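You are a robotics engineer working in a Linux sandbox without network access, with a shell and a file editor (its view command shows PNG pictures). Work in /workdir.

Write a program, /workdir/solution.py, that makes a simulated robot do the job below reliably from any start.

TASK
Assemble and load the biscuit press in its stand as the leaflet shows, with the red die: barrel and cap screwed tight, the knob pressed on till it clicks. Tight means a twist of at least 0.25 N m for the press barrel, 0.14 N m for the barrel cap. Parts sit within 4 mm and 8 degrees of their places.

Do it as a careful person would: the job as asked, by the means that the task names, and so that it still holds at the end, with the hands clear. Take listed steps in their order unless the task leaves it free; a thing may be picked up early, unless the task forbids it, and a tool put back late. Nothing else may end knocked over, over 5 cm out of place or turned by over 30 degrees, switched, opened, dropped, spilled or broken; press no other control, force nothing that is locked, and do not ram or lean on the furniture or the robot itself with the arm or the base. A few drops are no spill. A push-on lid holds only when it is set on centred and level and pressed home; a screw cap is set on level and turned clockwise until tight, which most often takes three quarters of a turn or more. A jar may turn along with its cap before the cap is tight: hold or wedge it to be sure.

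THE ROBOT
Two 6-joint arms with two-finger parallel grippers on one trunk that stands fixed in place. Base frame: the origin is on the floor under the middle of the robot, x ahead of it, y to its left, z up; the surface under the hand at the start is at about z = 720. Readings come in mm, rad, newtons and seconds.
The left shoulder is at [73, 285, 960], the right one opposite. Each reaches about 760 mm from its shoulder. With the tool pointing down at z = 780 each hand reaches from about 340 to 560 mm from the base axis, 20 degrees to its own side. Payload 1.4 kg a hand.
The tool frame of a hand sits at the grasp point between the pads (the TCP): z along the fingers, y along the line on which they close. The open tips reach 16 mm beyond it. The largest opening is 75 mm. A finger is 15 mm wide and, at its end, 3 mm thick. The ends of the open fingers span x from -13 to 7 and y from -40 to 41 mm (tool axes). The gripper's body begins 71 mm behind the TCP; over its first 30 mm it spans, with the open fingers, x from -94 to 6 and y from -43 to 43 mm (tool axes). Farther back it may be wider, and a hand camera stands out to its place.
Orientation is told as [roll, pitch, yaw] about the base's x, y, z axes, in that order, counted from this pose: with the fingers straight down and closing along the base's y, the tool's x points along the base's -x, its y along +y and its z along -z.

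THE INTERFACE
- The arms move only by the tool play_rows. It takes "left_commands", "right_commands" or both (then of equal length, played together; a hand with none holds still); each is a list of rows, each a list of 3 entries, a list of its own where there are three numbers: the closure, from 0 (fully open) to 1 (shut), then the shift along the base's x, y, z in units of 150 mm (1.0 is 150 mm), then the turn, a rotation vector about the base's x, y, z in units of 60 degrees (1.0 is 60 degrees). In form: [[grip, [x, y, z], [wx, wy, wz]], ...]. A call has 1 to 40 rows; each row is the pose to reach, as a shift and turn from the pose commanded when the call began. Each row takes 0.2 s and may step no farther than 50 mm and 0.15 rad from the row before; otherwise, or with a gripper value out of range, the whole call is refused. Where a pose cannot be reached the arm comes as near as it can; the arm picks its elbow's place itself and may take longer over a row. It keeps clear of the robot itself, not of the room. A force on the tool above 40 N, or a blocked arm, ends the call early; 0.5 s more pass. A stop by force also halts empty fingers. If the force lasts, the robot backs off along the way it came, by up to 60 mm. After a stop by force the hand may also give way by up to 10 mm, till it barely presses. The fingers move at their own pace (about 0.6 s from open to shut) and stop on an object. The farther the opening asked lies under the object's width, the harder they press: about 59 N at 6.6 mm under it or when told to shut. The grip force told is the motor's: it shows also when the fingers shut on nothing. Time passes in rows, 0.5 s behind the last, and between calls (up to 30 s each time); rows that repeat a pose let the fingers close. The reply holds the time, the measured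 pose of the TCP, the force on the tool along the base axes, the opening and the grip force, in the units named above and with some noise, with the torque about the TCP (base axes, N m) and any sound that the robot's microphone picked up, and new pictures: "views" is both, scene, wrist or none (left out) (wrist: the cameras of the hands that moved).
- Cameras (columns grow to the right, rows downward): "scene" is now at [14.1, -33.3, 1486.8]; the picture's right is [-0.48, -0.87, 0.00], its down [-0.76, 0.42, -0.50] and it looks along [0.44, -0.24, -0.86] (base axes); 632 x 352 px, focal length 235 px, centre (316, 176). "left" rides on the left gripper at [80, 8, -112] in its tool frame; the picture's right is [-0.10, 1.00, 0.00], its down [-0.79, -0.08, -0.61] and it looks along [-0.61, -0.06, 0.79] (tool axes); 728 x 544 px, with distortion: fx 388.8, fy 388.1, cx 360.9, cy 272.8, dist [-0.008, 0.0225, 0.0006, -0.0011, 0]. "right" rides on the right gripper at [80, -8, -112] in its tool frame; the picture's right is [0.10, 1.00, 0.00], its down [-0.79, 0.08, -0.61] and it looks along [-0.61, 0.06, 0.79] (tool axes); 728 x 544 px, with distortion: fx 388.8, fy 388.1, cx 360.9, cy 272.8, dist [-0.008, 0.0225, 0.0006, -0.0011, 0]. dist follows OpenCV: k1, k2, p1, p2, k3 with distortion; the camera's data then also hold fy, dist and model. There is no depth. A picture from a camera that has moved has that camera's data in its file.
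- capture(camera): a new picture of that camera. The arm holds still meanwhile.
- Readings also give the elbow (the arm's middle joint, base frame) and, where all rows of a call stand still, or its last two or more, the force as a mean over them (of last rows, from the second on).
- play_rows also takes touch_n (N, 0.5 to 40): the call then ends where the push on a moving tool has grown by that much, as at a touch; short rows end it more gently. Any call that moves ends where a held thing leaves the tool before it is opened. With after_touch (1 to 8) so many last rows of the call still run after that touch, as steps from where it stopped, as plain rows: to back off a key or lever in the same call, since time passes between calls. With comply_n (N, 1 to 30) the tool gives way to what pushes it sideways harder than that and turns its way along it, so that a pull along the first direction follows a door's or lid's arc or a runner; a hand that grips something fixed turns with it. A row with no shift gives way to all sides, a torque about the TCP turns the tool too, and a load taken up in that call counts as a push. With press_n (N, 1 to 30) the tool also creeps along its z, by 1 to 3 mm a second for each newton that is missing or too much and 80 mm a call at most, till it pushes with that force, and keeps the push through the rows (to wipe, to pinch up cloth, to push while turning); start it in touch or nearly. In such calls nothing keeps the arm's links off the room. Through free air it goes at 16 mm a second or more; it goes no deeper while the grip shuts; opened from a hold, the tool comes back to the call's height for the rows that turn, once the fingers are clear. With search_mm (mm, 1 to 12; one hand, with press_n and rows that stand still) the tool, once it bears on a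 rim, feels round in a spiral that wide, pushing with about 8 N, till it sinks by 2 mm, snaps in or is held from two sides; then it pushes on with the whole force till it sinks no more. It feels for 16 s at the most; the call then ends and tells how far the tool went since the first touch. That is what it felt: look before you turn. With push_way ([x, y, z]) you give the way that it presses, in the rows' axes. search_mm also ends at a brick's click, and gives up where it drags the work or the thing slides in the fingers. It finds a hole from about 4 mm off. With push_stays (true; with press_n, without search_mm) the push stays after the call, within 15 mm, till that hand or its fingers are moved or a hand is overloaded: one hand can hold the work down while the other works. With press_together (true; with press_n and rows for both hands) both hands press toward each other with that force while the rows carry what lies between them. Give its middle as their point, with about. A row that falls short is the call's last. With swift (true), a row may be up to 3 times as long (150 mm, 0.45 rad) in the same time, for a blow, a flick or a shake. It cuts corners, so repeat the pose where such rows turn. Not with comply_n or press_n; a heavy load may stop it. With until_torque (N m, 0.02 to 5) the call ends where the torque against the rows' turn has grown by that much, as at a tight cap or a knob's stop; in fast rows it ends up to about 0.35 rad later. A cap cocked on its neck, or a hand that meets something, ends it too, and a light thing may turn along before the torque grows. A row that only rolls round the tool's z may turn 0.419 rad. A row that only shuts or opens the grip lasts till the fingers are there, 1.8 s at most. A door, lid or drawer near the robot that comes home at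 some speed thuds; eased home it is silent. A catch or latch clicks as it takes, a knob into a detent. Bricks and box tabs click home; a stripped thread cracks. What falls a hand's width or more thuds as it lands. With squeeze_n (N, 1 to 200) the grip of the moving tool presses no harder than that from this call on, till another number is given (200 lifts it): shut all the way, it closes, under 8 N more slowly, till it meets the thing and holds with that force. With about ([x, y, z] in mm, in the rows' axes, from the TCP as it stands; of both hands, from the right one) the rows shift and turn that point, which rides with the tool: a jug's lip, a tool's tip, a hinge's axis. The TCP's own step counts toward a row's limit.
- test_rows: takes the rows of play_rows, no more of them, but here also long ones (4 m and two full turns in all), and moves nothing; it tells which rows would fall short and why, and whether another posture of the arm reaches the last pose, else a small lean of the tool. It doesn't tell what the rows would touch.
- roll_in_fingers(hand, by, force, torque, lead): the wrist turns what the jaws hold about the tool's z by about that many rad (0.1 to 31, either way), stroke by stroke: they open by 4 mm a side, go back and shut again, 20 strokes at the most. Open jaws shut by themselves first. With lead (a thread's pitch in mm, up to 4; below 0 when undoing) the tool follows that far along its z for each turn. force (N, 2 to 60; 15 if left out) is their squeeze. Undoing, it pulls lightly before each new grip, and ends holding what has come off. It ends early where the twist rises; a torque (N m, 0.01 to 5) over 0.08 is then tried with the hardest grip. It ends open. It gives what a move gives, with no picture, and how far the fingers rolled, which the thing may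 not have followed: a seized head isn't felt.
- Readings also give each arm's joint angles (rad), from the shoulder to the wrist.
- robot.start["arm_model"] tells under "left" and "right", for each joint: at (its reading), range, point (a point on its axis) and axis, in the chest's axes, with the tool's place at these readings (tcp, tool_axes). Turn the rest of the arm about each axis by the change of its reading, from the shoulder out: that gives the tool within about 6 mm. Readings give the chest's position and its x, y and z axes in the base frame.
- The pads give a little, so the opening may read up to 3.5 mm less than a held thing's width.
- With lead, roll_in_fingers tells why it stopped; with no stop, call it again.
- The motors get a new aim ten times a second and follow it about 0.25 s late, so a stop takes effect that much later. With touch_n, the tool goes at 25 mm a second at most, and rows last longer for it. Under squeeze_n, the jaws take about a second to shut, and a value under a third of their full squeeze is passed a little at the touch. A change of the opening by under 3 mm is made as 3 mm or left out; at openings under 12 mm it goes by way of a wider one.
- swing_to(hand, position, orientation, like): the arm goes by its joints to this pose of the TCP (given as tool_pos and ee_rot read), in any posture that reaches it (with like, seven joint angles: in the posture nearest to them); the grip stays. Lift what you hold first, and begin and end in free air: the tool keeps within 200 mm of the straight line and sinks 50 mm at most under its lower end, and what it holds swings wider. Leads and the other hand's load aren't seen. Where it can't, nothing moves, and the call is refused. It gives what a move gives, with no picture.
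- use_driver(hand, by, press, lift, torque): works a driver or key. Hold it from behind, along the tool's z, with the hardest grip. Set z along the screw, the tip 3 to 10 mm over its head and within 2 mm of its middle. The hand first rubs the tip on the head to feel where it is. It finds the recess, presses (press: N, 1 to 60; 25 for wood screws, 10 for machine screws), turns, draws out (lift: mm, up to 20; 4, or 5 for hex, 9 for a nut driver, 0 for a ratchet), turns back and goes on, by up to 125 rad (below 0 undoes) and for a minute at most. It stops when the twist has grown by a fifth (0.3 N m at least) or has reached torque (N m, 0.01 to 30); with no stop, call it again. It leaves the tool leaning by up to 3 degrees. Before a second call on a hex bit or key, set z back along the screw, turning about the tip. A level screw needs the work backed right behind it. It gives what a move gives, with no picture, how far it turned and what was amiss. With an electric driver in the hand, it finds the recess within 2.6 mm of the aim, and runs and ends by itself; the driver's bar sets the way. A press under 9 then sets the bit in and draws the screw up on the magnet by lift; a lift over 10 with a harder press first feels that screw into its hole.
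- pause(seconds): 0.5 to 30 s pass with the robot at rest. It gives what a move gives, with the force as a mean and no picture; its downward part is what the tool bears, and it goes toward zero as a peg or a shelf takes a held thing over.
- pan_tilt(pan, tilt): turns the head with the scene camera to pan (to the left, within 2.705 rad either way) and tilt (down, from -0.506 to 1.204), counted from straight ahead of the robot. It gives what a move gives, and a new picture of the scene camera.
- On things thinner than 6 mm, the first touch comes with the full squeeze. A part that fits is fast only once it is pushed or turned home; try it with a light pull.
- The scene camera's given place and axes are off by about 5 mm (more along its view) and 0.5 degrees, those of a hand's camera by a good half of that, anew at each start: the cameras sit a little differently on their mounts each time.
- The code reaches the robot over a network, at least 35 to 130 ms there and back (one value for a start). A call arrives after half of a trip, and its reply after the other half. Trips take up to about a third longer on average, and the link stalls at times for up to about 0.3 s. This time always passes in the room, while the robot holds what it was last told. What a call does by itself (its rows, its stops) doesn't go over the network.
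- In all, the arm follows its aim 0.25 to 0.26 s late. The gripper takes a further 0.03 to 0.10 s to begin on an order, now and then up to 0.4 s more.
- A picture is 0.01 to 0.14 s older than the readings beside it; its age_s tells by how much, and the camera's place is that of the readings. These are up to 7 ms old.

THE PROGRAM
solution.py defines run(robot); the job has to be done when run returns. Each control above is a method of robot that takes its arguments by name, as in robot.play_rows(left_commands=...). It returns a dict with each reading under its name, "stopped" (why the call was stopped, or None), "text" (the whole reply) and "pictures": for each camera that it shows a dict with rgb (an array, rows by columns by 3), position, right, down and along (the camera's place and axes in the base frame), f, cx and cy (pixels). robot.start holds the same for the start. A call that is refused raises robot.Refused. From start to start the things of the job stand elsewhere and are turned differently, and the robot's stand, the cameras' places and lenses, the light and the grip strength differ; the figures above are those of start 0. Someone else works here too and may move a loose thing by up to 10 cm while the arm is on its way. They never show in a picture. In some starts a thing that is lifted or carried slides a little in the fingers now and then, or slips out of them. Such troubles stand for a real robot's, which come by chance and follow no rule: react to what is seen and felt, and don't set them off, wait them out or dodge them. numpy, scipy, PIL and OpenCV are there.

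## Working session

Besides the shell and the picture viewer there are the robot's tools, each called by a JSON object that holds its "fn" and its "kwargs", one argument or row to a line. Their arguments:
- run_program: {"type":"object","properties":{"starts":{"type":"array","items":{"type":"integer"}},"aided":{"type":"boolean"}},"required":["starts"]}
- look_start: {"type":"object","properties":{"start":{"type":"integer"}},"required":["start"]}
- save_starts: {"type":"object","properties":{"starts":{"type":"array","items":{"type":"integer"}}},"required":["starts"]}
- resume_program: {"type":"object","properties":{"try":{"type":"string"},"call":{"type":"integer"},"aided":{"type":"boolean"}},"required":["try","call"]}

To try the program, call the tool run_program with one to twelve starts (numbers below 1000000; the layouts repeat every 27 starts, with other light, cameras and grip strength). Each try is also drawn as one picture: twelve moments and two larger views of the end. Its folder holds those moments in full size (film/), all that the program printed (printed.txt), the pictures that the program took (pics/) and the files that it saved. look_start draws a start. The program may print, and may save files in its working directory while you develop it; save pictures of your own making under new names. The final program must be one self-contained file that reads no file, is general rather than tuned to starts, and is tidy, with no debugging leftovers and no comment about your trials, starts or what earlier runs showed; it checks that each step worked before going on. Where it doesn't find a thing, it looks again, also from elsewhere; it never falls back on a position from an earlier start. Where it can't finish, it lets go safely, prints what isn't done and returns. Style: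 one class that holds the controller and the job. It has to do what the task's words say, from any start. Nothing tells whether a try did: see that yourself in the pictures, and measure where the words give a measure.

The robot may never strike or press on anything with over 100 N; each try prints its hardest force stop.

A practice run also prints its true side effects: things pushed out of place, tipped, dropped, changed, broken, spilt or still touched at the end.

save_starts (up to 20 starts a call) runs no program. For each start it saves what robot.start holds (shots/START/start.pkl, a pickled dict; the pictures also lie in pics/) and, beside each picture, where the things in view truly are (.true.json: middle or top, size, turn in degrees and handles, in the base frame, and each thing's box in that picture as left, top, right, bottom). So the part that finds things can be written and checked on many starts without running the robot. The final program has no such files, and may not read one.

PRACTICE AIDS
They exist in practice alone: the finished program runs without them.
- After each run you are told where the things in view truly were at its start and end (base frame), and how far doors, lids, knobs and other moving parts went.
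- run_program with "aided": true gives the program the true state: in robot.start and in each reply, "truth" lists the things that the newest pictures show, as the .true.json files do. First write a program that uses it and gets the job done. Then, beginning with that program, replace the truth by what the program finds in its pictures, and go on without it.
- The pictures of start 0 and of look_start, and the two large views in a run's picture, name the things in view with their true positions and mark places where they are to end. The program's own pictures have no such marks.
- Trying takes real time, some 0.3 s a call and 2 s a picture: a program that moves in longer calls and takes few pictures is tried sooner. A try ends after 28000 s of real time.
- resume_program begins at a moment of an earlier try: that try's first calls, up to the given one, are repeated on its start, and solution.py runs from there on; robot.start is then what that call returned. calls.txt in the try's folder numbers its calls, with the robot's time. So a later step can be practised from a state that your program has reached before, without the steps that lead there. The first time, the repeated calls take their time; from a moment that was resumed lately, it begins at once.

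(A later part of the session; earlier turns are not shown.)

```bash
cd /workdir/dev; cat src/8_job.py src/9_run.py
```

```text
    # ------------------------------------------------------------ handling

    def confirm(self, view, name, doubt):
        """Whether the newest picture shows a thing where it is believed to be, or within this further doubt."""
        if name in view.seen and not shows(view, name):
            self.loosen(name, doubt)
            if not self.measure(view, name) or not shows(view, name):
                self.loosen(name, -doubt)
        return shows(view, name)

    def inspect(self, hand, name):
        """Take a picture and measure how a part lies in the fingers."""
        self.loosen(name, grip_doubt(self.frames[name], 1.0, 2.0))
        view = self.look(hand)
        self.confirm(view, name, grip_doubt(self.frames[name], 5, 12))
        return view

    def pick(self, name, plan):
        """Take a part as planned; False if it turns out to be elsewhere or is missed."""
        hand, part = plan.hand, JOB[name]
        grasp = inv(self.world(name)) @ plan.frame @ plan.grasp
        self.park(other_hand(hand))
        self.opening[hand] = open_width(name)
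        planned = self.world(name) @ grasp
        self.travel(hand, planned @ slide(Z, -BACK_OFF))
        for back in (22, 0):
            view = self.look(hand)
            if not shows(view, name):
                self.lost.add(name)
                return False
            goal = self.world(name) @ grasp
            if self.mistaken(view, name) or pose_gap(planned, goal) > 14:
                self.lift(hand, HOVER)
                return False
            self.tried += [goal] * (back > 0)
            self.glide(hand, goal @ slide(Z, -back), 12, touch_n=15)
        self.look(hand)
        goal = self.world(name) @ grasp
        self.settle(hand, goal, PAD, 1.2, 3)
        if not self.clasp(hand, name, part.squeeze):
            self.let_go(hand, name)
            return False
        self.take(hand, name, inv(self.world(hand)) @ goal @ inv(plan.grasp))
        return True

    def clasp(self, hand, name, squeeze):
        """Shut the fingers; tells whether they have met something as wide as the part."""
        self.grip(hand, 0, squeeze_n=squeeze)
        width = self.note(self.robot.pause(seconds=0.5))[hand + "_gripper_width"]
        return JOB[name].width - 8 < width < JOB[name].width + 6

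    def take(self, hand, name, frame):
        """Note a part as gripped at this pose in the tool, and lift it clear."""
        height = HOVER if self.parents[name] == "board" else JOB[name].entries[0] + 10 - self.height(name)
        axis = frame[:3, 2] * (1, 0, 1) / norm(frame[::2, 2])
        frame = pose(PAD) @ pose(turn=np.cross(frame[:3, 2], axis)) @ pose(-PAD) @ frame
        frame[1, 3] = 0
        self.origin, self.setbacks = self.world(name), 0
        self.believe(name, frame, grip_doubt(frame, 1.2, 2.0), hand)
        self.lift(hand, height)
        self.inspect(hand, name)

    def release(self, hand, name):
        """Stop pushing and open the fingers."""
        self.droop[hand] = np.zeros(6)
        self.glide(hand, self.world(hand))
        self.grip(hand, open_width(name))

    def let_go(self, hand, name, parent="board"):
        """Leave a part where it is and draw the hand away."""
        if self.held(hand):
            self.attach(name, parent, spread(1.5, 1.5))
        self.release(hand, name)
        self.lift(hand, BACK_OFF)

    def choose_spot(self, hand, name, wanted):
        """Where to put a held part down: at one of the wanted poses, else at a free one, else where it lay."""
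        for spots in filter(None, (wanted, self.rest_poses(name), [self.origin])):
            options = [spot @ spin(Z, turn) for spot in spots for turn in
                       (GRASP_TURNS if abs(spot[2, 2]) > 0.9 and name != "ring" else np.arange(-4, 5) * 3 * DEG)]
            tools = np.array(options) @ inv(self.frames[name])
            cost = sum(self.strain(hand, slide(Z, height) @ tools, open_width(name), 16, [name]) for height in (4, 25))
            if np.isfinite(cost.min()):
                return options[cost.argmin()]
        raise RuntimeError(f"there is no room to put the {name} down")

    def set_down(self, hand, name, wanted=()):
        """Put a held part down; it stays in the hand if something is in the way."""
        spot = self.choose_spot(hand, name, wanted)
        self.travel(hand, slide(Z, 20) @ spot @ inv(self.frames[name]))
        self.inspect(hand, name)
        self.settle(hand, slide(Z, 5) @ spot @ inv(self.frames[name]), self.frames[name][:3, 3], 1.5, 3)
        self.glide(hand, slide(Z, -3) @ spot @ inv(self.frames[name]), 3)
        centre, place = carry(np.array([self.world(name), spot]), MODELS[name].centre[None])[:, 0]
        if centre[2] > place[2] + 5.5:
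            self.blocked.append(place)
            self.lift(hand, BACK_OFF)
            raise InterruptedError(f"the {name} did not come to rest")
        self.let_go(hand, name)
        self.loosen(name, self.resting_doubt(name, self.frames[name], 2, 3))
        self.look(hand)

    def fetch(self, name):
        """Take a part, and put it down again if the plan says so."""
        plan = self.plan(name)
        if self.pick(name, plan) and plan.spots:
            self.set_down(plan.hand, name, plan.spots)

    # ------------------------------------------------------------ fitting

    def height(self, name):
        """Height of a part's foot over the foot of its base."""
        return self.world(name)[2, 3] - self.world(JOB[name].base)[2, 3]

    def aligned(self, name, height, turn):
        """The tool pose that holds a part upright over its base."""
        return self.seat(name, height) @ spin(Z, turn) @ inv(self.frames[name])

    def in_place(self, name):
        """Whether a part lies centred, level and deep enough in the press."""
        if self.parents[name] != "stand" or name == "knob" and not self.clicked:
            return False
        height = self.height(name)
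        centre = carry(inv(self.seat(name, height)) @ self.world(name), MODELS[name].centre[None])[0]
        return name == "dough" or (norm(centre[:2]) < 3.5 and lean(self.world(name)) < 6 * DEG
                                   and height < JOB[name].rest + 3)

    def stand_moved(self, view):
        """Whether a picture that should show the stand shows neither it nor anything in it; it is then lost."""
        self.confirm(view, "stand", spread((3, 3, 0), (0, 0, 3)))
        fits = [fit for name, fit in view.seen.items() if "stand" in (name, self.parents.get(name))]
        if fits and not any(fit.good for fit in fits):
            self.lost.add("stand")
        return "stand" in self.lost

    def enter(self, hand, name, turn, entry):
        """Centre a part just over an opening and let it in, lifting it again while it meets the rim."""
        part, trim = JOB[name], np.zeros(3)
        depth = min(5, entry - self.release_height(name) + 1)
        for offset in PECKS:
            self.settle(hand, pose(offset) @ self.aligned(name, entry + 4, turn), self.frames[name][:3, 3], 0.6)
            goal = pose(offset + trim) @ self.aligned(name, entry - depth, turn)
            self.glide(hand, goal, 2)
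            if name in ("plunger", "knob"):
                self.bear(hand, goal, 3.0)
            if self.height(name) < entry - 0.45 * depth:
                return True
            trim -= 0.6 * ((self.world(name) - self.seat(name, 0))[:3, 3] - offset) * (1, 1, 0)
            self.glide(hand, self.aligned(name, entry + 4, turn), 3)
            self.inspect(hand, name)
        return False

    def release_height(self, name):
        """How deep a held part is lowered; one that is left to drop goes as deep as the fingertips allow."""
        part = JOB[name]
        if name not in DROPPED:
            return part.release
        tips = np.insert(TIP_CORNERS + PAD[::2], 1, 0, 1)
        return part.release + part.tip - carry(inv(self.frames[name]), tips)[:, 2].min()

    def insert(self, hand, name):
        """Put a held part into the press; False if it has to be put down and taken anew."""
        part = JOB[name]
        turns = np.array([0, np.pi]) if name == "ring" else GRASP_TURNS
        holds = spin(Z, turns) @ inv(self.frames[name])
        brace, cost = min(((brace, self.seat_costs(hand, name, holds, brace)) for brace in self.braces(hand, name)),
                          key=lambda pair: pair[1].min())
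        if not np.isfinite(cost.min()) or self.setbacks > 1:
            return False
        if brace and not self.brace(other_hand(hand), brace.hold):
            return True
        turn = turns[cost.argmin()]
        self.travel(hand, self.aligned(name, part.entries[0] + HOVER, turn))
        above = self.inspect(hand, name)
        if self.stand_moved(above):
            return True
        self.settle(hand, self.aligned(name, part.entries[0] + 7, turn), self.frames[name][:3, 3], 1.0, 2)
        fitted = ((shows(self.inspect(hand, name), name) or shows(above, name))
                  and all(self.enter(hand, name, turn, entry) for entry in part.entries)
                  and self.send_home(hand, name, self.aligned(name, self.release_height(name), turn)))
        if not fitted:
            self.glide(hand, self.aligned(name, part.entries[0] + HOVER, turn))
            return False
        self.let_go(hand, name, "stand")
        self.check_seat(hand, name, part.rest, turn)
        return True

    def send_home(self, hand, name, goal):
        """Lower a part that has entered to where it is let go; False if the knob does not click."""
        if name == "knob":
            return self.click_on(hand)
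        if name == "plunger":
            self.shove(hand, goal)
        else:
            self.glide(hand, goal, 3)
        return True

    def shove(self, hand, goal):
        """Move the tool up or down to a pose against the plunger's friction."""
        way = np.sign((self.world(hand) - goal)[2, 3])
        self.glide(hand, goal, 3)
        for force in np.arange(1.5, 11, 1.5):
            if way * (self.world(hand) - goal)[2, 3] > 0.6:
                self.bear(hand, goal, way * force)

    def click_on(self, hand):
        """Press the knob ever harder until it clicks, then lower the plunger with it; False if it does not."""
        self.sounds.clear()
        with suppress(InterruptedError):
            for force in np.arange(4, 38, 2.5):
                if self.sounds or not self.bear(hand, None, force):
                    break
        self.clicked = any(word in str(self.sounds) for word in ("click", "snap"))
        self.bear(hand)
        if self.clicked:
            self.believe("knob", self.frames["plunger"] @ slide(Z, JOB["knob"].seat), spread(0.5, 0.5), "stand")
            self.unbrace()
            self.slide_plunger(hand)
        else:
            self.tried += [self.world(hand), self.world(self.bracing)]
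        return self.clicked

    def brace(self, hand, hold):
        """Pinch the raised plunger's rod from the side and lie on the cap, so that no push reaches the dough."""
        self.park(other_hand(hand))
        self.opening[hand] = open_width("plunger")
        self.travel(hand, slide(Z, 10) @ self.collar() @ hold @ slide(Z, -BACK_OFF))
        self.bracing = hand
        for back in (35, 0):
            self.loosen("plunger", spread((0.3, 0.3, 3), 0.3))
            if self.stand_moved(self.look(hand)):
                return False
            goal = slide(Z, 8) @ self.collar() @ hold @ slide(Z, -back)
            self.glide(hand, goal, 10)
            self.settle(hand, goal, BRACE_PAD, 1.5, 2)
        self.look(hand)
        self.settle(hand, slide(Z, 4) @ self.collar() @ hold, BRACE_PAD, 0.7)
        self.bear(hand, self.collar() @ hold, 1.5)
        return self.clasp(hand, "plunger", 60) and self.height("plunger") > RAISED - 2

    def unbrace(self):
        """Take away the hand that holds the plunger's rod, if one does."""
        hand, self.bracing = self.bracing, None
        if hand:
            self.release(hand, "knob")
            self.glide(hand, slide(Z, 8) @ self.world(hand) @ slide(Z, -BACK_OFF))
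            self.park(hand)

    def plunger_offset(self):
        """How far the plunger has to rise: clear of the dough for the knob, and back once that is on."""
        self.clicked &= self.parents["knob"] == "stand"
        if self.clicked:
            self.believe("plunger", self.frames["knob"] @ slide(Z, -JOB["knob"].seat), spread(0.3, 0.3), "stand")
        return (JOB["plunger"].seat if self.clicked else RAISED) - self.height("plunger")

    def slide_plunger(self, hand):
        """Move the gripped plunger by its offset."""
        start = self.world(hand)
        self.shove(hand, slide(Z, self.plunger_offset()) @ start)
        self.frames["plunger"] = slide(Z, (self.world(hand) - start)[2, 3]) @ self.frames["plunger"]

    def shift_plunger(self):
        """Take the plunger by its rod, or by the knob, and slide it to where it has to be."""
        name = "knob" if self.clicked else "plunger"
        costs = {hand: self.top_costs(hand, name) for hand in SIDE if not self.held(hand)}
        hand = min(costs, key=lambda hand: costs[hand].min())
        if not np.isfinite(costs[hand].min()):
            raise RuntimeError("the plunger is out of reach")
        hold = grasps(name)[np.unravel_index(costs[hand].argmin(), costs[hand].shape)]
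        self.hover(hand, name, hold)
        if self.stand_moved(self.look(hand)):
            return
        if self.reach_down(hand, name, hold, 40):
            self.slide_plunger(hand)
        self.let_go(hand, name)
        self.check_seat(hand, name, JOB[name].seat if self.clicked else self.height(name))

    def check_seat(self, hand, name, height, turn=0.0):
        """Look for a part that has been let go in the press; it counts as lost unless it shows there."""
        self.loosen("stand", spread((0.5, 0.5, 0), (0, 0, 0.5)))
        for roll in (None, 0.6, -0.6):
            expected = inv(self.world("stand")) @ self.seat(name, height) @ spin(Z, turn)
            self.believe(name, expected, spread((0.6, 0.6, 1.5), (0.5, 0.5, 1)), "stand")
            view = self.look(hand) if roll is None else self.look_at(hand, self.world(name)[:3, 3], 260, roll)
            if view and (self.loaded(view) if name == "dough" else self.confirm(view, name, spread((1.5, 1.5, 6), 6))):
                return True
        self.lost.add(name)
        return False

    def loaded(self, view):
        """Whether the mouth of the barrel shows the colour of the dough."""
        mouth = carry(self.relative(view.camera, "barrel")[0], rings((6, 100), (13, 100)))
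        return sample(view.tints["yellow"] * view.free, project(view, mouth)[None]).mean() > 100

    def hover(self, hand, name, hold):
        """Bring an open hand over a part in the press."""
        self.park(other_hand(hand))
        self.opening[hand] = open_width(name)
        self.travel(hand, self.seat(name, self.height(name) + HOVER) @ hold)

    def reach_down(self, hand, name, hold, squeeze):
        """Grip a part that is in the press."""
        goal = self.seat(name, self.height(name)) @ hold
        self.glide(hand, goal, 6)
        self.settle(hand, goal, PAD, 0.8, 3)
        return self.clasp(hand, name, squeeze)

    def screw(self, name):
        """Turn a part down its thread, stroke by stroke; True once it is tight at the bottom."""
        part, (hand, stroke) = JOB[name], self.plan_stroke(name)
        # The motors measure a twist well only while the wrist is not bent sideways.
        straight = stroke[abs(self.aim(hand, self.seat(name, part.seat) @ stroke[:-3])[:, 4]).argmin()]
        self.hover(hand, name, stroke[0])
        snug = False
        for _ in range(int(8 * 2 * np.pi / STROKE_STEP / len(stroke))):
            if self.stand_moved(self.look(hand)):
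                return False
            axis, hold = self.seat(name, self.height(name)), straight if snug else stroke[0]
            if not self.reach_down(hand, name, hold, 60 if snug else 9):
                break
            stopped = self.tighten(hand, name) if snug else self.wind(hand, axis, stroke)
            turned = bearing(inv(axis) @ self.world(hand) @ inv(hold))
            self.frames[name] = self.frames[name] @ slide(Z, -PITCH * turned / (2 * np.pi))
            self.loosen(name, spread((0.1, 0.1, 0.5), 0.1))
            self.loosen("stand", spread((0.5, 0.5, 0), (0, 0, 1)))
            self.release(hand, name)
            if snug and stopped:
                self.lift(hand, BACK_OFF)
                self.check_seat(hand, name, self.height(name))
                return self.in_place(name) and self.height(name) < (part.rest + part.seat) / 2
            snug = not snug and (stopped or self.height(name) < part.seat + 0.5)
            back = bearing(inv(axis) @ self.world(hand) @ inv(stroke[0])) - snug * bearing(straight @ inv(stroke[0]))
            turns = spin(Z, np.linspace(-back, 0, 12))
            self.follow(hand, self.aim(hand, axis @ turns @ (straight if snug else stroke[0])), 0.8)
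        self.let_go(hand, name)
        return False

    def wind(self, hand, axis, stroke):
        """Take a lightly gripped part through one stroke; True if it resists on the way."""
        angles = np.arange(2 * len(stroke) - 1) * STROKE_STEP / 2
        sink = np.minimum(3, angles / DEG) + PITCH * angles / (2 * np.pi)
        tools = axis @ slide(Z, -sink) @ spin(Z, -angles) @ stroke[0]
        return bool(self.steer(hand, tools, until_torque=0.2)["stopped"])

    def tighten(self, hand, name):
        """Twist a part ever harder while pressing the stand down; True once it stands a surely tight twist."""
        start, wanted = self.world(hand), TIGHT[name] + TWIST_MARGIN
        torque, turned, twists = wanted, 0.0, [0.0]
        for _ in range(14):
            if not self.bear(hand, None, 12.0, torque):
                self.bear(hand, None, 4.0, torque)
            twists.append(self.reply[hand + "_moment"][2])
            before, turned = turned, bearing(self.world(hand) @ inv(start))
            if turned - before < 0.6 * DEG and np.mean(twists[-2:]) > wanted:
                return True
            if turned > 15 * DEG:
                break
            torque = min(torque + np.clip(wanted + 0.08 - twists[-1], 0, 0.15), 2.5 * wanted)
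        return False

    def push_stand(self, target):
        """Push the stand at its base toward a place; the board slides along. True once it is there."""
        self.refresh("stand")
        axes, shift = self.world("stand")[:3, :2].T, (target - self.world("stand")[:3, 3]) * (1, 1, 0)
        if norm(shift) < 25:
            return True
        way = max(*axes, *-axes, key=lambda axis: axis @ shift) + shift / norm(shift)
        way, length = way / norm(way), min(norm(shift), LONGEST_PUSH)
        hand, tool = self.plan_push(way)
        grasp = inv(self.world("stand")) @ tool
        self.park(other_hand(hand))
        self.opening[hand] = 0
        self.travel(hand, slide(Z, BACK_OFF) @ tool)
        if self.stand_moved(self.look(hand)):
            return False
        tool = self.world("stand") @ grasp
        self.glide(hand, tool, 8, touch_n=15)
        self.settle(hand, tool, TIP, 1.5, 2)
        self.lost.add("stand")
        self.glide(hand, slide(way, RUN_UP + length + 15) @ tool, 6)
        pushed = max((self.world(hand) - tool)[:3, 3] @ way - RUN_UP - 3, 0)
        self.glide(hand, slide(way, pushed - RUN_UP) @ tool, 6)
        self.lift(hand, BACK_OFF)
        self.lost.discard("stand")
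        self.frames["board"] = slide(way, pushed) @ self.frames["board"]
        self.loosen("board", spread((6, 6, 0), (0, 0, 2.5)))
        self.loosen("stand", spread((2, 2, 0), (0, 0, 2)))
        self.opening[hand] = 75
        for roll in (0.6, -0.6):
            view = self.look_at(hand, self.world("stand")[:3, 3], 330, roll)
            if view and self.stand_moved(view):
                break
        return False

    def bring_stand_near(self):
        """Push the stand to the middle as far as it takes for both hands to reach it; True if they do already."""
        place = self.world("stand")[:3, 3]
        if max(norm((place - shoulder(hand))[:2]) for hand in SIDE) < BRACE_REACH:
            return True
        self.home = self.home or Record(stand=place, board=self.world("board"))
        aside = np.sqrt((BRACE_REACH - 45) ** 2 - (place - shoulder("left"))[0] ** 2) - shoulder("left")[1]
        return self.push_stand(np.array([place[0], np.sign(place[1]) * max(aside, 0), place[2]]))

    # ------------------------------------------------------------ the job

    def recover(self, trouble):
        """After a stop: free the hands, and count what has left the fingers as lost."""
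        self.note(self.robot.pause(seconds=1.5))
        self.unbrace()
        for hand in list(self.adrift):
            load = self.held(hand)
            if load and ("left the tool" in trouble or self.reply[hand + "_gripper_width"] < JOB[load].width - 8):
                self.attach(load, "board", spread(1, 1))
                self.lost.add(load)
            if not self.held(hand):
                self.grip(hand, max(self.opening[hand], min(75, self.reply[hand + "_gripper_width"] + 25)))
            self.lift(hand, BACK_OFF)

    def secure(self, name):
        """Stand a part up that any jolt could set rolling off the board; True once it is safe."""
        self.refresh("stand", name)
        if self.parents[name] in SIDE:
            self.set_down(self.parents[name], name)
        elif precarious(name, self.frames[name]):
            self.fetch(name)
        else:
            return True
        return False

    def advance(self, name):
        """Take the next step that brings a part to its place; True once it is there and fast."""
        self.refresh("stand", JOB[name].base, name)
        hand = self.parents[name]
        if name == "knob" and hand == "board" and not self.bring_stand_near():
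            return False
        if name == "knob" and abs(self.plunger_offset()) > 2:
            self.shift_plunger()
        elif hand in SIDE:
            keep = self.insert(hand, name)
            self.unbrace()
            if not keep:
                self.set_down(hand, name)
        elif self.in_place(name):
            return name not in TIGHT or self.screw(name)
        else:
            self.fetch(name)
        return False

    def persist(self, step, *args):
        """Repeat a step until it reports success, recovering from stops on the way."""
        trouble = None
        for _ in range(ATTEMPTS):
            try:
                if trouble:
                    self.recover(trouble)
                trouble = None
                if step(*args):
                    return
            except InterruptedError as stop:
                trouble = str(stop)
        raise RuntimeError(trouble or "it failed at every attempt")

    def withdraw(self):
        """Put down what the hands still hold and take them away."""
        for hand in SIDE:
            if load := self.held(hand):
                self.set_down(hand, load)
            self.park(hand)
        return True

    def run(self):
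        to_do = list(JOB)
        try:
            self.persist(self.survey)
            self.persist(self.secure, "barrel")
            while to_do:
                self.persist(self.advance, to_do[0])
                to_do.pop(0)
            if self.home:
                self.persist(self.push_stand, self.home.stand)
        except (RuntimeError, self.robot.Refused) as trouble:
            undone = f"fitting the {', '.join(to_do)}" if to_do else "putting the stand back"
            print(f"Not done: {undone} ({trouble}).")
        try:
            self.persist(self.withdraw)
        except (RuntimeError, self.robot.Refused) as trouble:
            print(f"The hands could not be taken clear ({trouble}).")

def run(robot):
    BiscuitPress(robot).run()
```

```bash
cd /workdir/dev; cat src/5_finding.py src/2_models.py
```

```text
    # ------------------------------------------------------------ finding things

    def find_board(self):
        """Find the board and the stand with the scene camera, turning the head until both show."""
        spots = grid(np.arange(250, 700, 12), np.arange(-400, 400, 12), [BOARD_TOP])
        groups = [(spin(Z, yaw * DEG), spots) for yaw in range(-170, -10, 4)]
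        for pan, tilt in ((0, 1.05), (0.3, 0.95), (-0.3, 0.95), (0, 0.8)):
            picture = self.note(self.robot.pan_tilt(pan=pan, tilt=tilt))["pictures"]["scene"]
            view = make_view(picture)
            view.eye = camera_pose(picture)
            cov = spread((10, 10, 6), (0.6, 0.6, 2.5))
            fits = [fit(view, MODELS["board"], inv(view.eye) @ frame, cov)
                    for frame in shortlist(MODELS["board"], [view], [view.free], groups, 1000.0)]
            best = max(filter(None, fits), key=lambda result: result.support, default=None)
            if best is None or best.support < GOOD_SUPPORT:
                continue
            self.believe("board", level(view.eye @ best.frame, BOARD_TOP), spread((8, 8, 0.01), (0.001, 0.001, 1)))
            view.eye, view.doubt = inv(best.frame), best.cov
            if self.find("stand", [view]):
                return
        raise RuntimeError("the board with the stand on it was not found")

    def ground(self, spots, name=None):
        """Height of the table, the board or the stand's base under spots of the board's frame."""
        height = np.where((abs(spots[:, :2]) < BOARD_HALF).all(1), 0.0, TABLE_TOP - BOARD_TOP)
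        if name != "stand" and "stand" in self.things():
            local = carry(inv(self.frames["stand"]), np.c_[spots[:, :2], np.zeros(len(spots))])
            height[(abs(local[:, :2]) < STAND_HALF).all(1)] = 16
        return height

    def resting_groups(self, name, rest):
        """Candidate poses on the board, beside it and leaning over its edge, as (turn, positions)."""
        shape = MODELS[name]
        spots = grid(np.arange(-430, 420, 5.0), np.arange(-195, 240, 5.0), [0])
        ground = self.ground(spots, name)
        keyed = np.arange(0, 180, 15 if name == "ring" else 8) if shape.planes else [0]
        for yaw in keyed if rest % 180 == 0 else range(0, 360, 12):
            turn = spin(Z, yaw * DEG) @ spin(Y, rest * DEG) @ pose(-shape.centre)
            yield turn, spots + np.outer(ground - carry(turn, shape.skin)[:, 2].min(), Z)
            for outward in (X, -X, Y, -Y) if name != "stand" else ():
                beyond = spots @ outward - abs(outward[:2]) @ BOARD_HALF
                tipped = spin(np.cross(Z, outward), (10 if rest % 180 else 20) * DEG) @ turn
                height = TABLE_TOP - BOARD_TOP - carry(tipped, shape.skin)[:, 2].min()
                yield tipped, spots[(beyond > -4) & (beyond < 28)] + height * Z

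    def resting_doubt(self, name, frame, shift, yaw):
        """Covariance of a thing at rest: free to slide and turn, and to tip unless it lies flat."""
        shape = MODELS[name]
        skin, centre = carry(frame, shape.skin), carry(frame, shape.centre[None])
        gaps = skin[:, 2].min() - self.ground((skin + centre) / 2, name)
        flat = abs(gaps).max() < 1.5 and abs(lean(frame) / DEG - shape.rests).min() < 3.6
        rise, tip = (3, 7) if not flat and name != "stand" else (0.2, 0.15) if abs(frame[2, 2]) > 0.9 else (0.5, 1)
        local = adjoint(inv(frame) @ pose(centre[0]))
        return local @ spread((shift, shift, rise), (tip, tip, yaw)) @ local.T

    def verify(self, name, frame, views):
        """Refine a candidate pose over the views, nearest first; gives its support and the pose."""
        others = [(MODELS[other], inv(self.world("board")) @ self.world(other))
                  for other in self.things() if other not in (name, "board") and self.parents[other] not in SIDE]
        views = [view for view in views if in_view(view, carry(inv(view.eye) @ frame, MODELS[name].centre[None])[0], 0)]
        cov, support, evidence = self.resting_doubt(name, frame, 4, 6), 0.0, 25.0
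        for view in sorted(views, key=lambda view: norm(view.eye[:3, 3] - frame[:3, 3]))[:5]:
            back, local = inv(view.eye), adjoint(inv(frame))
            doubt = cov + 2 * local @ view.doubt @ local.T + spread(0.5, 0.5)
            result = fit(view, MODELS[name], back @ frame, doubt, [(shape, back @ at) for shape, at in others])
            if result:
                weight = result.count * ramp(result.share, 0.15, 0.45) * (300 / norm(result.frame[:3, 3])) ** 2
                support += weight * result.support * ramp(result.surprise, 60, 15)
                evidence += weight
            if result and result.support > GOOD_SUPPORT:
                gain = solve(doubt, cov).T
                frame = frame @ nudge(gain @ twist(inv(back @ frame) @ result.frame))
                cov = cov - gain @ (doubt - result.cov) @ gain.T
        centre = carry(frame, MODELS[name].centre[None])
        clash = any(distance(shape, carry(inv(at), centre))[0] < (0 if shape is MODELS["stand"] else 12)
                    for shape, at in others)
        return (0.0 if clash else support / evidence), frame

    def find(self, name, views, needed=FOUND_SUPPORT):
        """Search these views for a loose thing, and take it into the filter if it is there."""
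        shape, masks = MODELS[name], [view.free.copy() for view in views]
        for (view, free), other in product(zip(views, masks), self.things()):
            if other not in (name, "board", "stand") and self.parents[other] not in SIDE:
                frame = inv(self.world("board") @ view.eye) @ self.world(other)
                cover(view, free, carry(frame, MODELS[other].skin))
        best, found = 0.0, None
        for rest in shape.rests:
            odds = 1.0 if rest == shape.rests[0] else 0.9
            for guess in shortlist(shape, views, masks, self.resting_groups(name, rest)):
                support, frame = self.verify(name, guess, views)
                if odds * support > best:
                    best, found = odds * support, frame
            if best > SURE_SUPPORT + 0.1:
                break
        if best > 0.6 * needed:
            best, found = max([(best, found), *self.rivals(name, found, views)], key=lambda pair: pair[0])
        if best > needed:
            self.believe(name, found, self.resting_doubt(name, found, 5, 5), "board")
        return best > needed

    def rivals(self, name, frame, views):
        """The lookalikes of a pose, as verify gives them."""
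        return [self.verify(name, guess, views) for guess in frame @ MODELS[name].lookalikes]

    def mistaken(self, view, name):
        """Whether a lookalike of a loose thing's pose fits a picture better; it is then believed instead."""
        sight = (inv(self.frames[name]) @ view.eye)[:3, 3] - MODELS[name].centre
        if self.parents[name] != "board" or name == "barrel" and abs(sight[2]) > 0.9 * norm(sight):
            return False
        own = self.verify(name, self.frames[name], [view])[0]
        support, frame = max(self.rivals(name, self.frames[name], [view]), key=lambda pair: pair[0], default=(0, None))
        if support > own + 0.05:
            self.believe(name, frame, self.resting_doubt(name, frame, 3, 3), "board")
        return support > own + 0.05

    def look(self, hand, fingers=False):
        reply = self.send(hand, self.command[hand][None], views="wrist")
        return self.study(hand, reply["pictures"][hand], fingers)

    def look_at(self, hand, target, reach=330, roll=0.0, fingers=False):
        """Look at a point from about this far off, with the hand rolled about this much."""
        swings, tilts, rolls, reaches = grid(np.array([-30, 0, 30]) * DEG, np.arange(0, 61, 10) * DEG,
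                                             roll + np.array([-40, 0, 40]) * DEG, reach * np.r_[0.8, 1, 1.3, 1.7]).T
        heading = np.arctan2(*(target - shoulder(hand))[1::-1])
        tools = (pose(target) @ spin(Z, heading + swings) @ spin(Y, -tilts) @ spin(Z, rolls) @ FINGERS_DOWN
                 @ pose(-self.frames[hand, "camera"][:3, 3] - np.outer(reaches, SIGHT_LINE)))
        cost = (self.strain(hand, tools, self.opening[hand], 35) + abs(swings) + abs(tilts - 10 * DEG)
                + abs(rolls - roll) + 2 * abs(np.log(reaches / reach)))
        if not np.isfinite(cost.min()):
            return None
        self.travel(hand, tools[cost.argmin()])
        return self.look(hand, fingers)

    def sweep(self, hand, roll=0.0, across=-50.0):
        """Views of the half of the board on this hand's side."""
        self.park(other_hand(hand))
        spots = carry(self.world("board"), grid(-SIDE[hand] * np.r_[50, 190, 330], [across], [0]))
        return [view for spot in spots if (view := self.look_at(hand, spot, 360, roll))]

    def survey(self):
        """Calibrate both hands on the stand and find all the parts."""
        for hand in SIDE:
            self.park(hand)
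        self.find_board()
        views = []
        for hand in SIDE:
            self.park(other_hand(hand))
            for roll in (0.6, -0.6):
                views.append(self.look_at(hand, self.world("stand")[:3, 3], 300, roll, fingers=True))
            views += self.sweep(hand)
        for name in MODELS:
            if name not in self.frames:
                self.find(name, list(filter(None, views)))
        return True

    def locate(self, name):
        """Find a thing anew: round its last place first, then all over the board; False if it is nowhere."""
        last = self.world(name if name in self.frames else "board")[:3, 3] * (1, 1, 0) + BOARD_TOP * Z
        self.lost.add(name)
        for hand in SIDE:
            self.lift(hand, BOARD_TOP + 120 - self.world(hand)[2, 3])
        hand = min(SIDE, key=lambda hand: norm(self.world(hand)[:3, 3] - last))
        self.park(other_hand(hand))
        if name in JOB and norm((last - self.world("stand")[:3, 3])[:2]) < 60 and self.due(name):
            if self.check_seat(hand, name, JOB[name].rest):
                return True
        views = [self.look_at(hand, last, 330, roll) for roll in (0.6, -0.6)]
        needed = SURE_SUPPORT
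        for roll, across in ((0, -50), (0.6, 60), (-0.6, -110), (None, None)):
            self.lost |= {other for other in self.things() if self.misses[other] > 1 and other != "stand"}
            if self.find(name, list(filter(None, views)), needed):
                return True
            if roll is not None:
                views += [view for hand in SIDE for view in self.sweep(hand, roll, across)]
            needed = FOUND_SUPPORT
        self.frames.pop(name, None)
        self.lost.discard(name)
        return False

    def refresh(self, *needed):
        """Find the needed things if they are lost; with free hands, also any other that has left its place."""
        for name in (*needed, *MODELS):
            gone = name in self.lost or name in self.frames and self.misses[name] > 1
            if name in needed and name not in self.things() or gone and not any(map(self.held, SIDE)):
                if not self.locate(name) and name in needed:
                    raise RuntimeError(f"the {name} was not found")


# ---------------------------------------------------------------- models

BOARD_TOP, TABLE_TOP = 730.0, 720.0
BOARD_HALF, STAND_HALF = np.array([(360.0, 140.0), (75.0, 55.0)])


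def outline(corners, z):
    """The sides of a level polygon as line segments."""
    return [((*a, z), (*b, z)) for a, b in zip(corners, np.roll(corners, -1, 0))]


def rectangle(x0, x1, y0, y1):
    return [(x0, y0), (x1, y0), (x1, y1), (x0, y1)]


def prism(corners, z0, z1):
    return [(*corner, z) for corner in corners for z in (z0, z1)]


def rings(*circles, count=8):
    """Points on level circles (radius, z) round the z axis."""
    angles = np.arange(count) * 2 * np.pi / count
    return np.vstack([np.c_[r * np.cos(angles), r * np.sin(angles), np.full(count, z)] for r, z in circles])


def along(lines, step):
    """Points and tangents spaced along line segments."""
    points, tangents = [np.zeros((0, 3))], [np.zeros((0, 3))]
    for a, b in np.array(lines, float):
        count = max(1, int(norm(b - a) / step))
        points.append(a + np.outer((np.arange(count) + 0.5) / count, b - a))
        tangents.append(np.tile((b - a) / norm(b - a), (count, 1)))
    return np.vstack(points), np.vstack(tangents)


def model(circles=(), lines=(), walls=(), tubes=(), hulls=(), tints=(), step=2.0, rests=(0,), side=90, lookalikes=()):
    """A thing in its own frame (z up from its foot).

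    circles (r, z), lines (a, b) and the sides of walls (r, z0, z1) show as edges in a picture;
    tubes (inner r, outer r, z0, z1) and convex hulls are its solid; tints pair a colour with
    points that show it. Its axis may lean by any of its rests (degrees, the usual one first), and
    leans by side when it lies. Moved by one of its lookalikes, it shows nearly the same edges.
    """
    points, tangents = along(lines, step)
    for r, z in circles:
        circle = rings((r, z), count=int(2 * np.pi * r / step))
        points, tangents = np.vstack([points, circle]), np.vstack([tangents, np.cross(Z, circle) / r])
    skin = [rings((r, z0), (r, (z0 + z1) / 2), (r, z1), count=12) for _, r, z0, z1 in tubes]
    skin = np.vstack(skin + [np.array(hull, float) for hull in hulls] or [points])
    planes = [np.unique(ConvexHull(hull).equations.round(5), axis=0) for hull in hulls]
    centre = (skin.min(0) + skin.max(0)) / 2
    return Record(points=points, tangents=tangents, walls=walls, tubes=tubes, planes=planes, tints=tints,
                  skin=skin, centre=centre, size=norm(skin - centre, axis=1).max(), rests=rests, side=side,
                  lookalikes=np.reshape(lookalikes, (-1, 4, 4)))


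def board_model():
    top = rectangle(-359.6, 359.6, -139.6, 139.6)
    inner, outer = (along(outline(rectangle(-360 - d, 360 + d, -140 - d, 140 + d), 0), 50)[0] for d in (-14, 12))
    return model(lines=outline(top, -0.9), hulls=[prism(top, -10, -0.9)], step=6,
                 tints=[("pale", inner), ("dim", outer)])


def stand_model():
    base = rectangle(-74.15, 74.15, -54.4, 54.4)
    block = np.array([(47.8, 4.9), (47.8, 33.7), (10, 33.7), (34.6, 4.9)])
    blocks = [block * signs for signs in product((1, -1), repeat=2)]
    lines = outline(base, 0.5) + outline(base, 15.5)
    lines += [side for corners in blocks for z in (16.55, 28) for side in outline(corners, z)]
    return model(lines=lines, hulls=[prism(base, 0, 15.5)] + [prism(b, 16.55, 28) for b in blocks], step=3,
                 tints=[("dim", np.array(list(product((-65, -30, 30, 65), (-45, -18, 18, 45), (15,)))))])


def ring_model():
    wings = [rectangle(side * 28.5, side * 43.6, -3.7, 3.7) for side in (1, -1)]
    lines = [side for wing in wings for z in (0.3, 15.8) for side in outline(wing, z)[:3]]
    lines += [((*corner, 0.3), (*corner, 15.8)) for wing in wings for corner in wing[1:3]]
    return model(circles=[(28.62, 24.3), (26.33, 24.3), (28.7, 0.3), (18, 5), (25.4, 5)], lines=2 * lines,
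                 walls=[(29, 1, 23)], tubes=[(26.3, 28.6, 0.3, 24.3), (18, 28, 0.3, 5)],
                 hulls=[prism(wing, 0.3, 15.8) for wing in wings],
                 tints=[("steel", rings((27, 12), (20, 3)))], rests=(0, 90, 180),
                 lookalikes=spin(Z, np.arange(15, 180, 15) * DEG))


def die_model(colour):
    return model(circles=[(23.93, 7.9), (23.68, 0.75)], walls=[(24, 2, 6)], tubes=[(0, 23.7, 0, 7.9)],
                 tints=[(colour, rings((20, 6), (4, 8)))])


MODELS = {
    "board": board_model(),
    "stand": stand_model(),
    "green die": die_model("green"),
    "yellow die": die_model("yellow"),
    "die": die_model("red"),
    "knob": model(circles=[(17.5, 25.8), (17.7, 16.2), (11.5, 0.3)], walls=[(17.8, 17, 24), (11.7, 1, 14)],
                  tubes=[(0, 17.5, 16.2, 25.8), (0, 11.5, 0, 16.2), (0, 10, 25.8, 28.5)],
                  tints=[("red", rings((14, 21), (7, 8)))], rests=(0, 70, 90, 180), side=70),
    "dough": model(circles=[(18.6, 69.6), (19.4, 1.2)], walls=[(20, 3, 67)], tubes=[(0, 18.6, 0, 69.6), (0, 19.9, 4, 66)],
                   tints=[("yellow", rings((14, 8), (14, 35), (12, 67), count=6))], rests=(0, 90)),
    "cap": model(circles=[(28.9, 18.7), (28.7, 0.2), (6.9, 19)], walls=[(28.9, 2, 17)],
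                 tubes=[(0, 28.7, 0.2, 18.7)], tints=[("dark", rings((24, 5), (20, 15)))], rests=(0, 90, 180)),
    "barrel": model(circles=[(24.47, 0), (24.47, 99.7), (21.5, 0), (21.5, 99.7), (26.8, 44.9), (26.8, 74.9)],
                    walls=[(24.6, 3, 43), (24.6, 77, 97), (27, 47, 73)],
                    tubes=[(21.5, 24.47, 0, 99.7), (21.5, 26.8, 44.9, 74.9)],
                    tints=[("dark", rings((27, 53), (27, 61), (27, 69), count=18)[np.arange(54) % 18 < 2])], rests=(90, 0, 180),
                    lookalikes=pose(np.outer((100, 120), Z), np.pi * X)),
    "ring": ring_model(),
    "plunger": model(circles=[(20.26, 12.1), (20.5, 0.3), (3, 66.3)], walls=[(20.7, 1, 11), (4.9, 14, 62)],
                     tubes=[(0, 20.26, 0.3, 12.1), (0, 4.9, 12.1, 63), (0, 3, 63, 66.3)],
                     tints=[("steel", rings((16, 8), (1, 45)))], rests=(0, 106), side=106),
}

# The counters behind and to the right of the work table, and what stands on them, in the board's frame.
SURROUNDINGS = model(hulls=[prism(rectangle(-900, 900, 235, 900), -300, 145),
                            prism(rectangle(-900, 900, 285, 900), 0, 420),
                            prism(rectangle(397, 900, -120, 900), 100, 145),
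                            prism(rectangle(410, 900, -120, 900), -300, 145),
                            prism(rectangle(460, 900, -120, 900), 0, 220)])

# The robot's own table and, round the z axis, the foot of an arm.
TRUNK = model(hulls=[prism(rectangle(-200, 165, -445, 445), 760, 866)])
ARM_FOOT = model(tubes=[(0, 62, -100, 52)], circles=[(62, 0)])


def squeezed(shape, axis, width):
    """A soft, round shape that is pressed to this width along an axis of its frame."""
    factor = width / (2 * shape.walls[0][0])
    press = np.eye(3) - (1 - factor) * np.outer(axis, axis)
    return Record(**{**vars(shape), "points": shape.points @ press, "tangents": shape.tangents @ press,
                     "walls": np.array(shape.walls) * (factor, 1, 1),
                     "tubes": np.array(shape.tubes) * (1, factor, 1, 1)})


def finger_model(width):
    """The fingers' edges as their own camera sees them."""
    chains = np.array([[(5.9, 2.6, 16.3), (6.1, 7.4, -11.5), (6.35, 23.2, -50)],
                       [(5, 0, 15.9), (-8.2, 0, 14.8), (-44, 1.6, -28.4)]]) + (0, width / 2, 0)
    return model(lines=[chain[i:i + 2] * (1, side, 1) for chain in chains for i in (0, 1) for side in (1, -1)])


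@cache
def hand_model(width):
    """The solid of a gripper with its wrist and its camera, in the tool frame."""
    wrist, camera = product((-86, -2), (-42, 42), (-208, -101)), product((-2, 101), (-22, 22), (-135, -101))
    return model(hulls=finger_hulls(width) + [list(wrist), list(camera)])


def distance(shape, points):
    """Lower bound of the distance from points (in the shape's frame) to its solid; negative inside."""
    out = np.full(points.shape[:-1], np.inf)
    radius, z = np.hypot(points[..., 0], points[..., 1]), points[..., 2]
    for _, outer, z0, z1 in shape.tubes:
        out = np.minimum(out, np.maximum(radius - outer, np.maximum(z0 - z, z - z1)))
    for planes in shape.planes:
        out = np.minimum(out, (points @ planes[:, :3].T + planes[:, 3]).max(-1))
    return out


def eased(gap, bonus):
    """A gap that counts as wider by up to the bonus, as long as it is a gap."""
    return gap + np.clip(1.5 * gap, 0, bonus)


def hidden(shape, points, eye, skin=0.25):
    """Which of the points the shape hides from the eye; all in the shape's frame."""
    rays, out = eye - points, np.zeros(len(points), bool)
    a = (rays[:, :2] ** 2).sum(1) + 1e-12
    b, c = (points[:, :2] * rays[:, :2]).sum(1), (points[:, :2] ** 2).sum(1)
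    with np.errstate(all="ignore"):
        for inner, outer, z0, z1 in shape.tubes:
            ends = (np.array([[z0 + skin], [z1 - skin]]) - points[:, 2]) / rays[:, 2]
            first, last = np.maximum(ends.min(0), 0), np.minimum(ends.max(0), 1)
            t = np.array([first, last, np.clip(-b / a, first, last)])
            radius = np.sqrt(a * t * t + 2 * b * t + c)
            out |= (first < last) & (radius[2] < outer - skin) & (radius.max(0) > inner + skin * (inner > 0))
        for planes in shape.planes:
            rate = rays @ planes[:, :3].T
            t = -(points @ planes[:, :3].T + planes[:, 3] + skin) / rate
            out |= np.where(rate < 0, t, 0).max(1).clip(0) < np.where(rate >= 0, t, 1).min(1).clip(None, 1)
    return out
```

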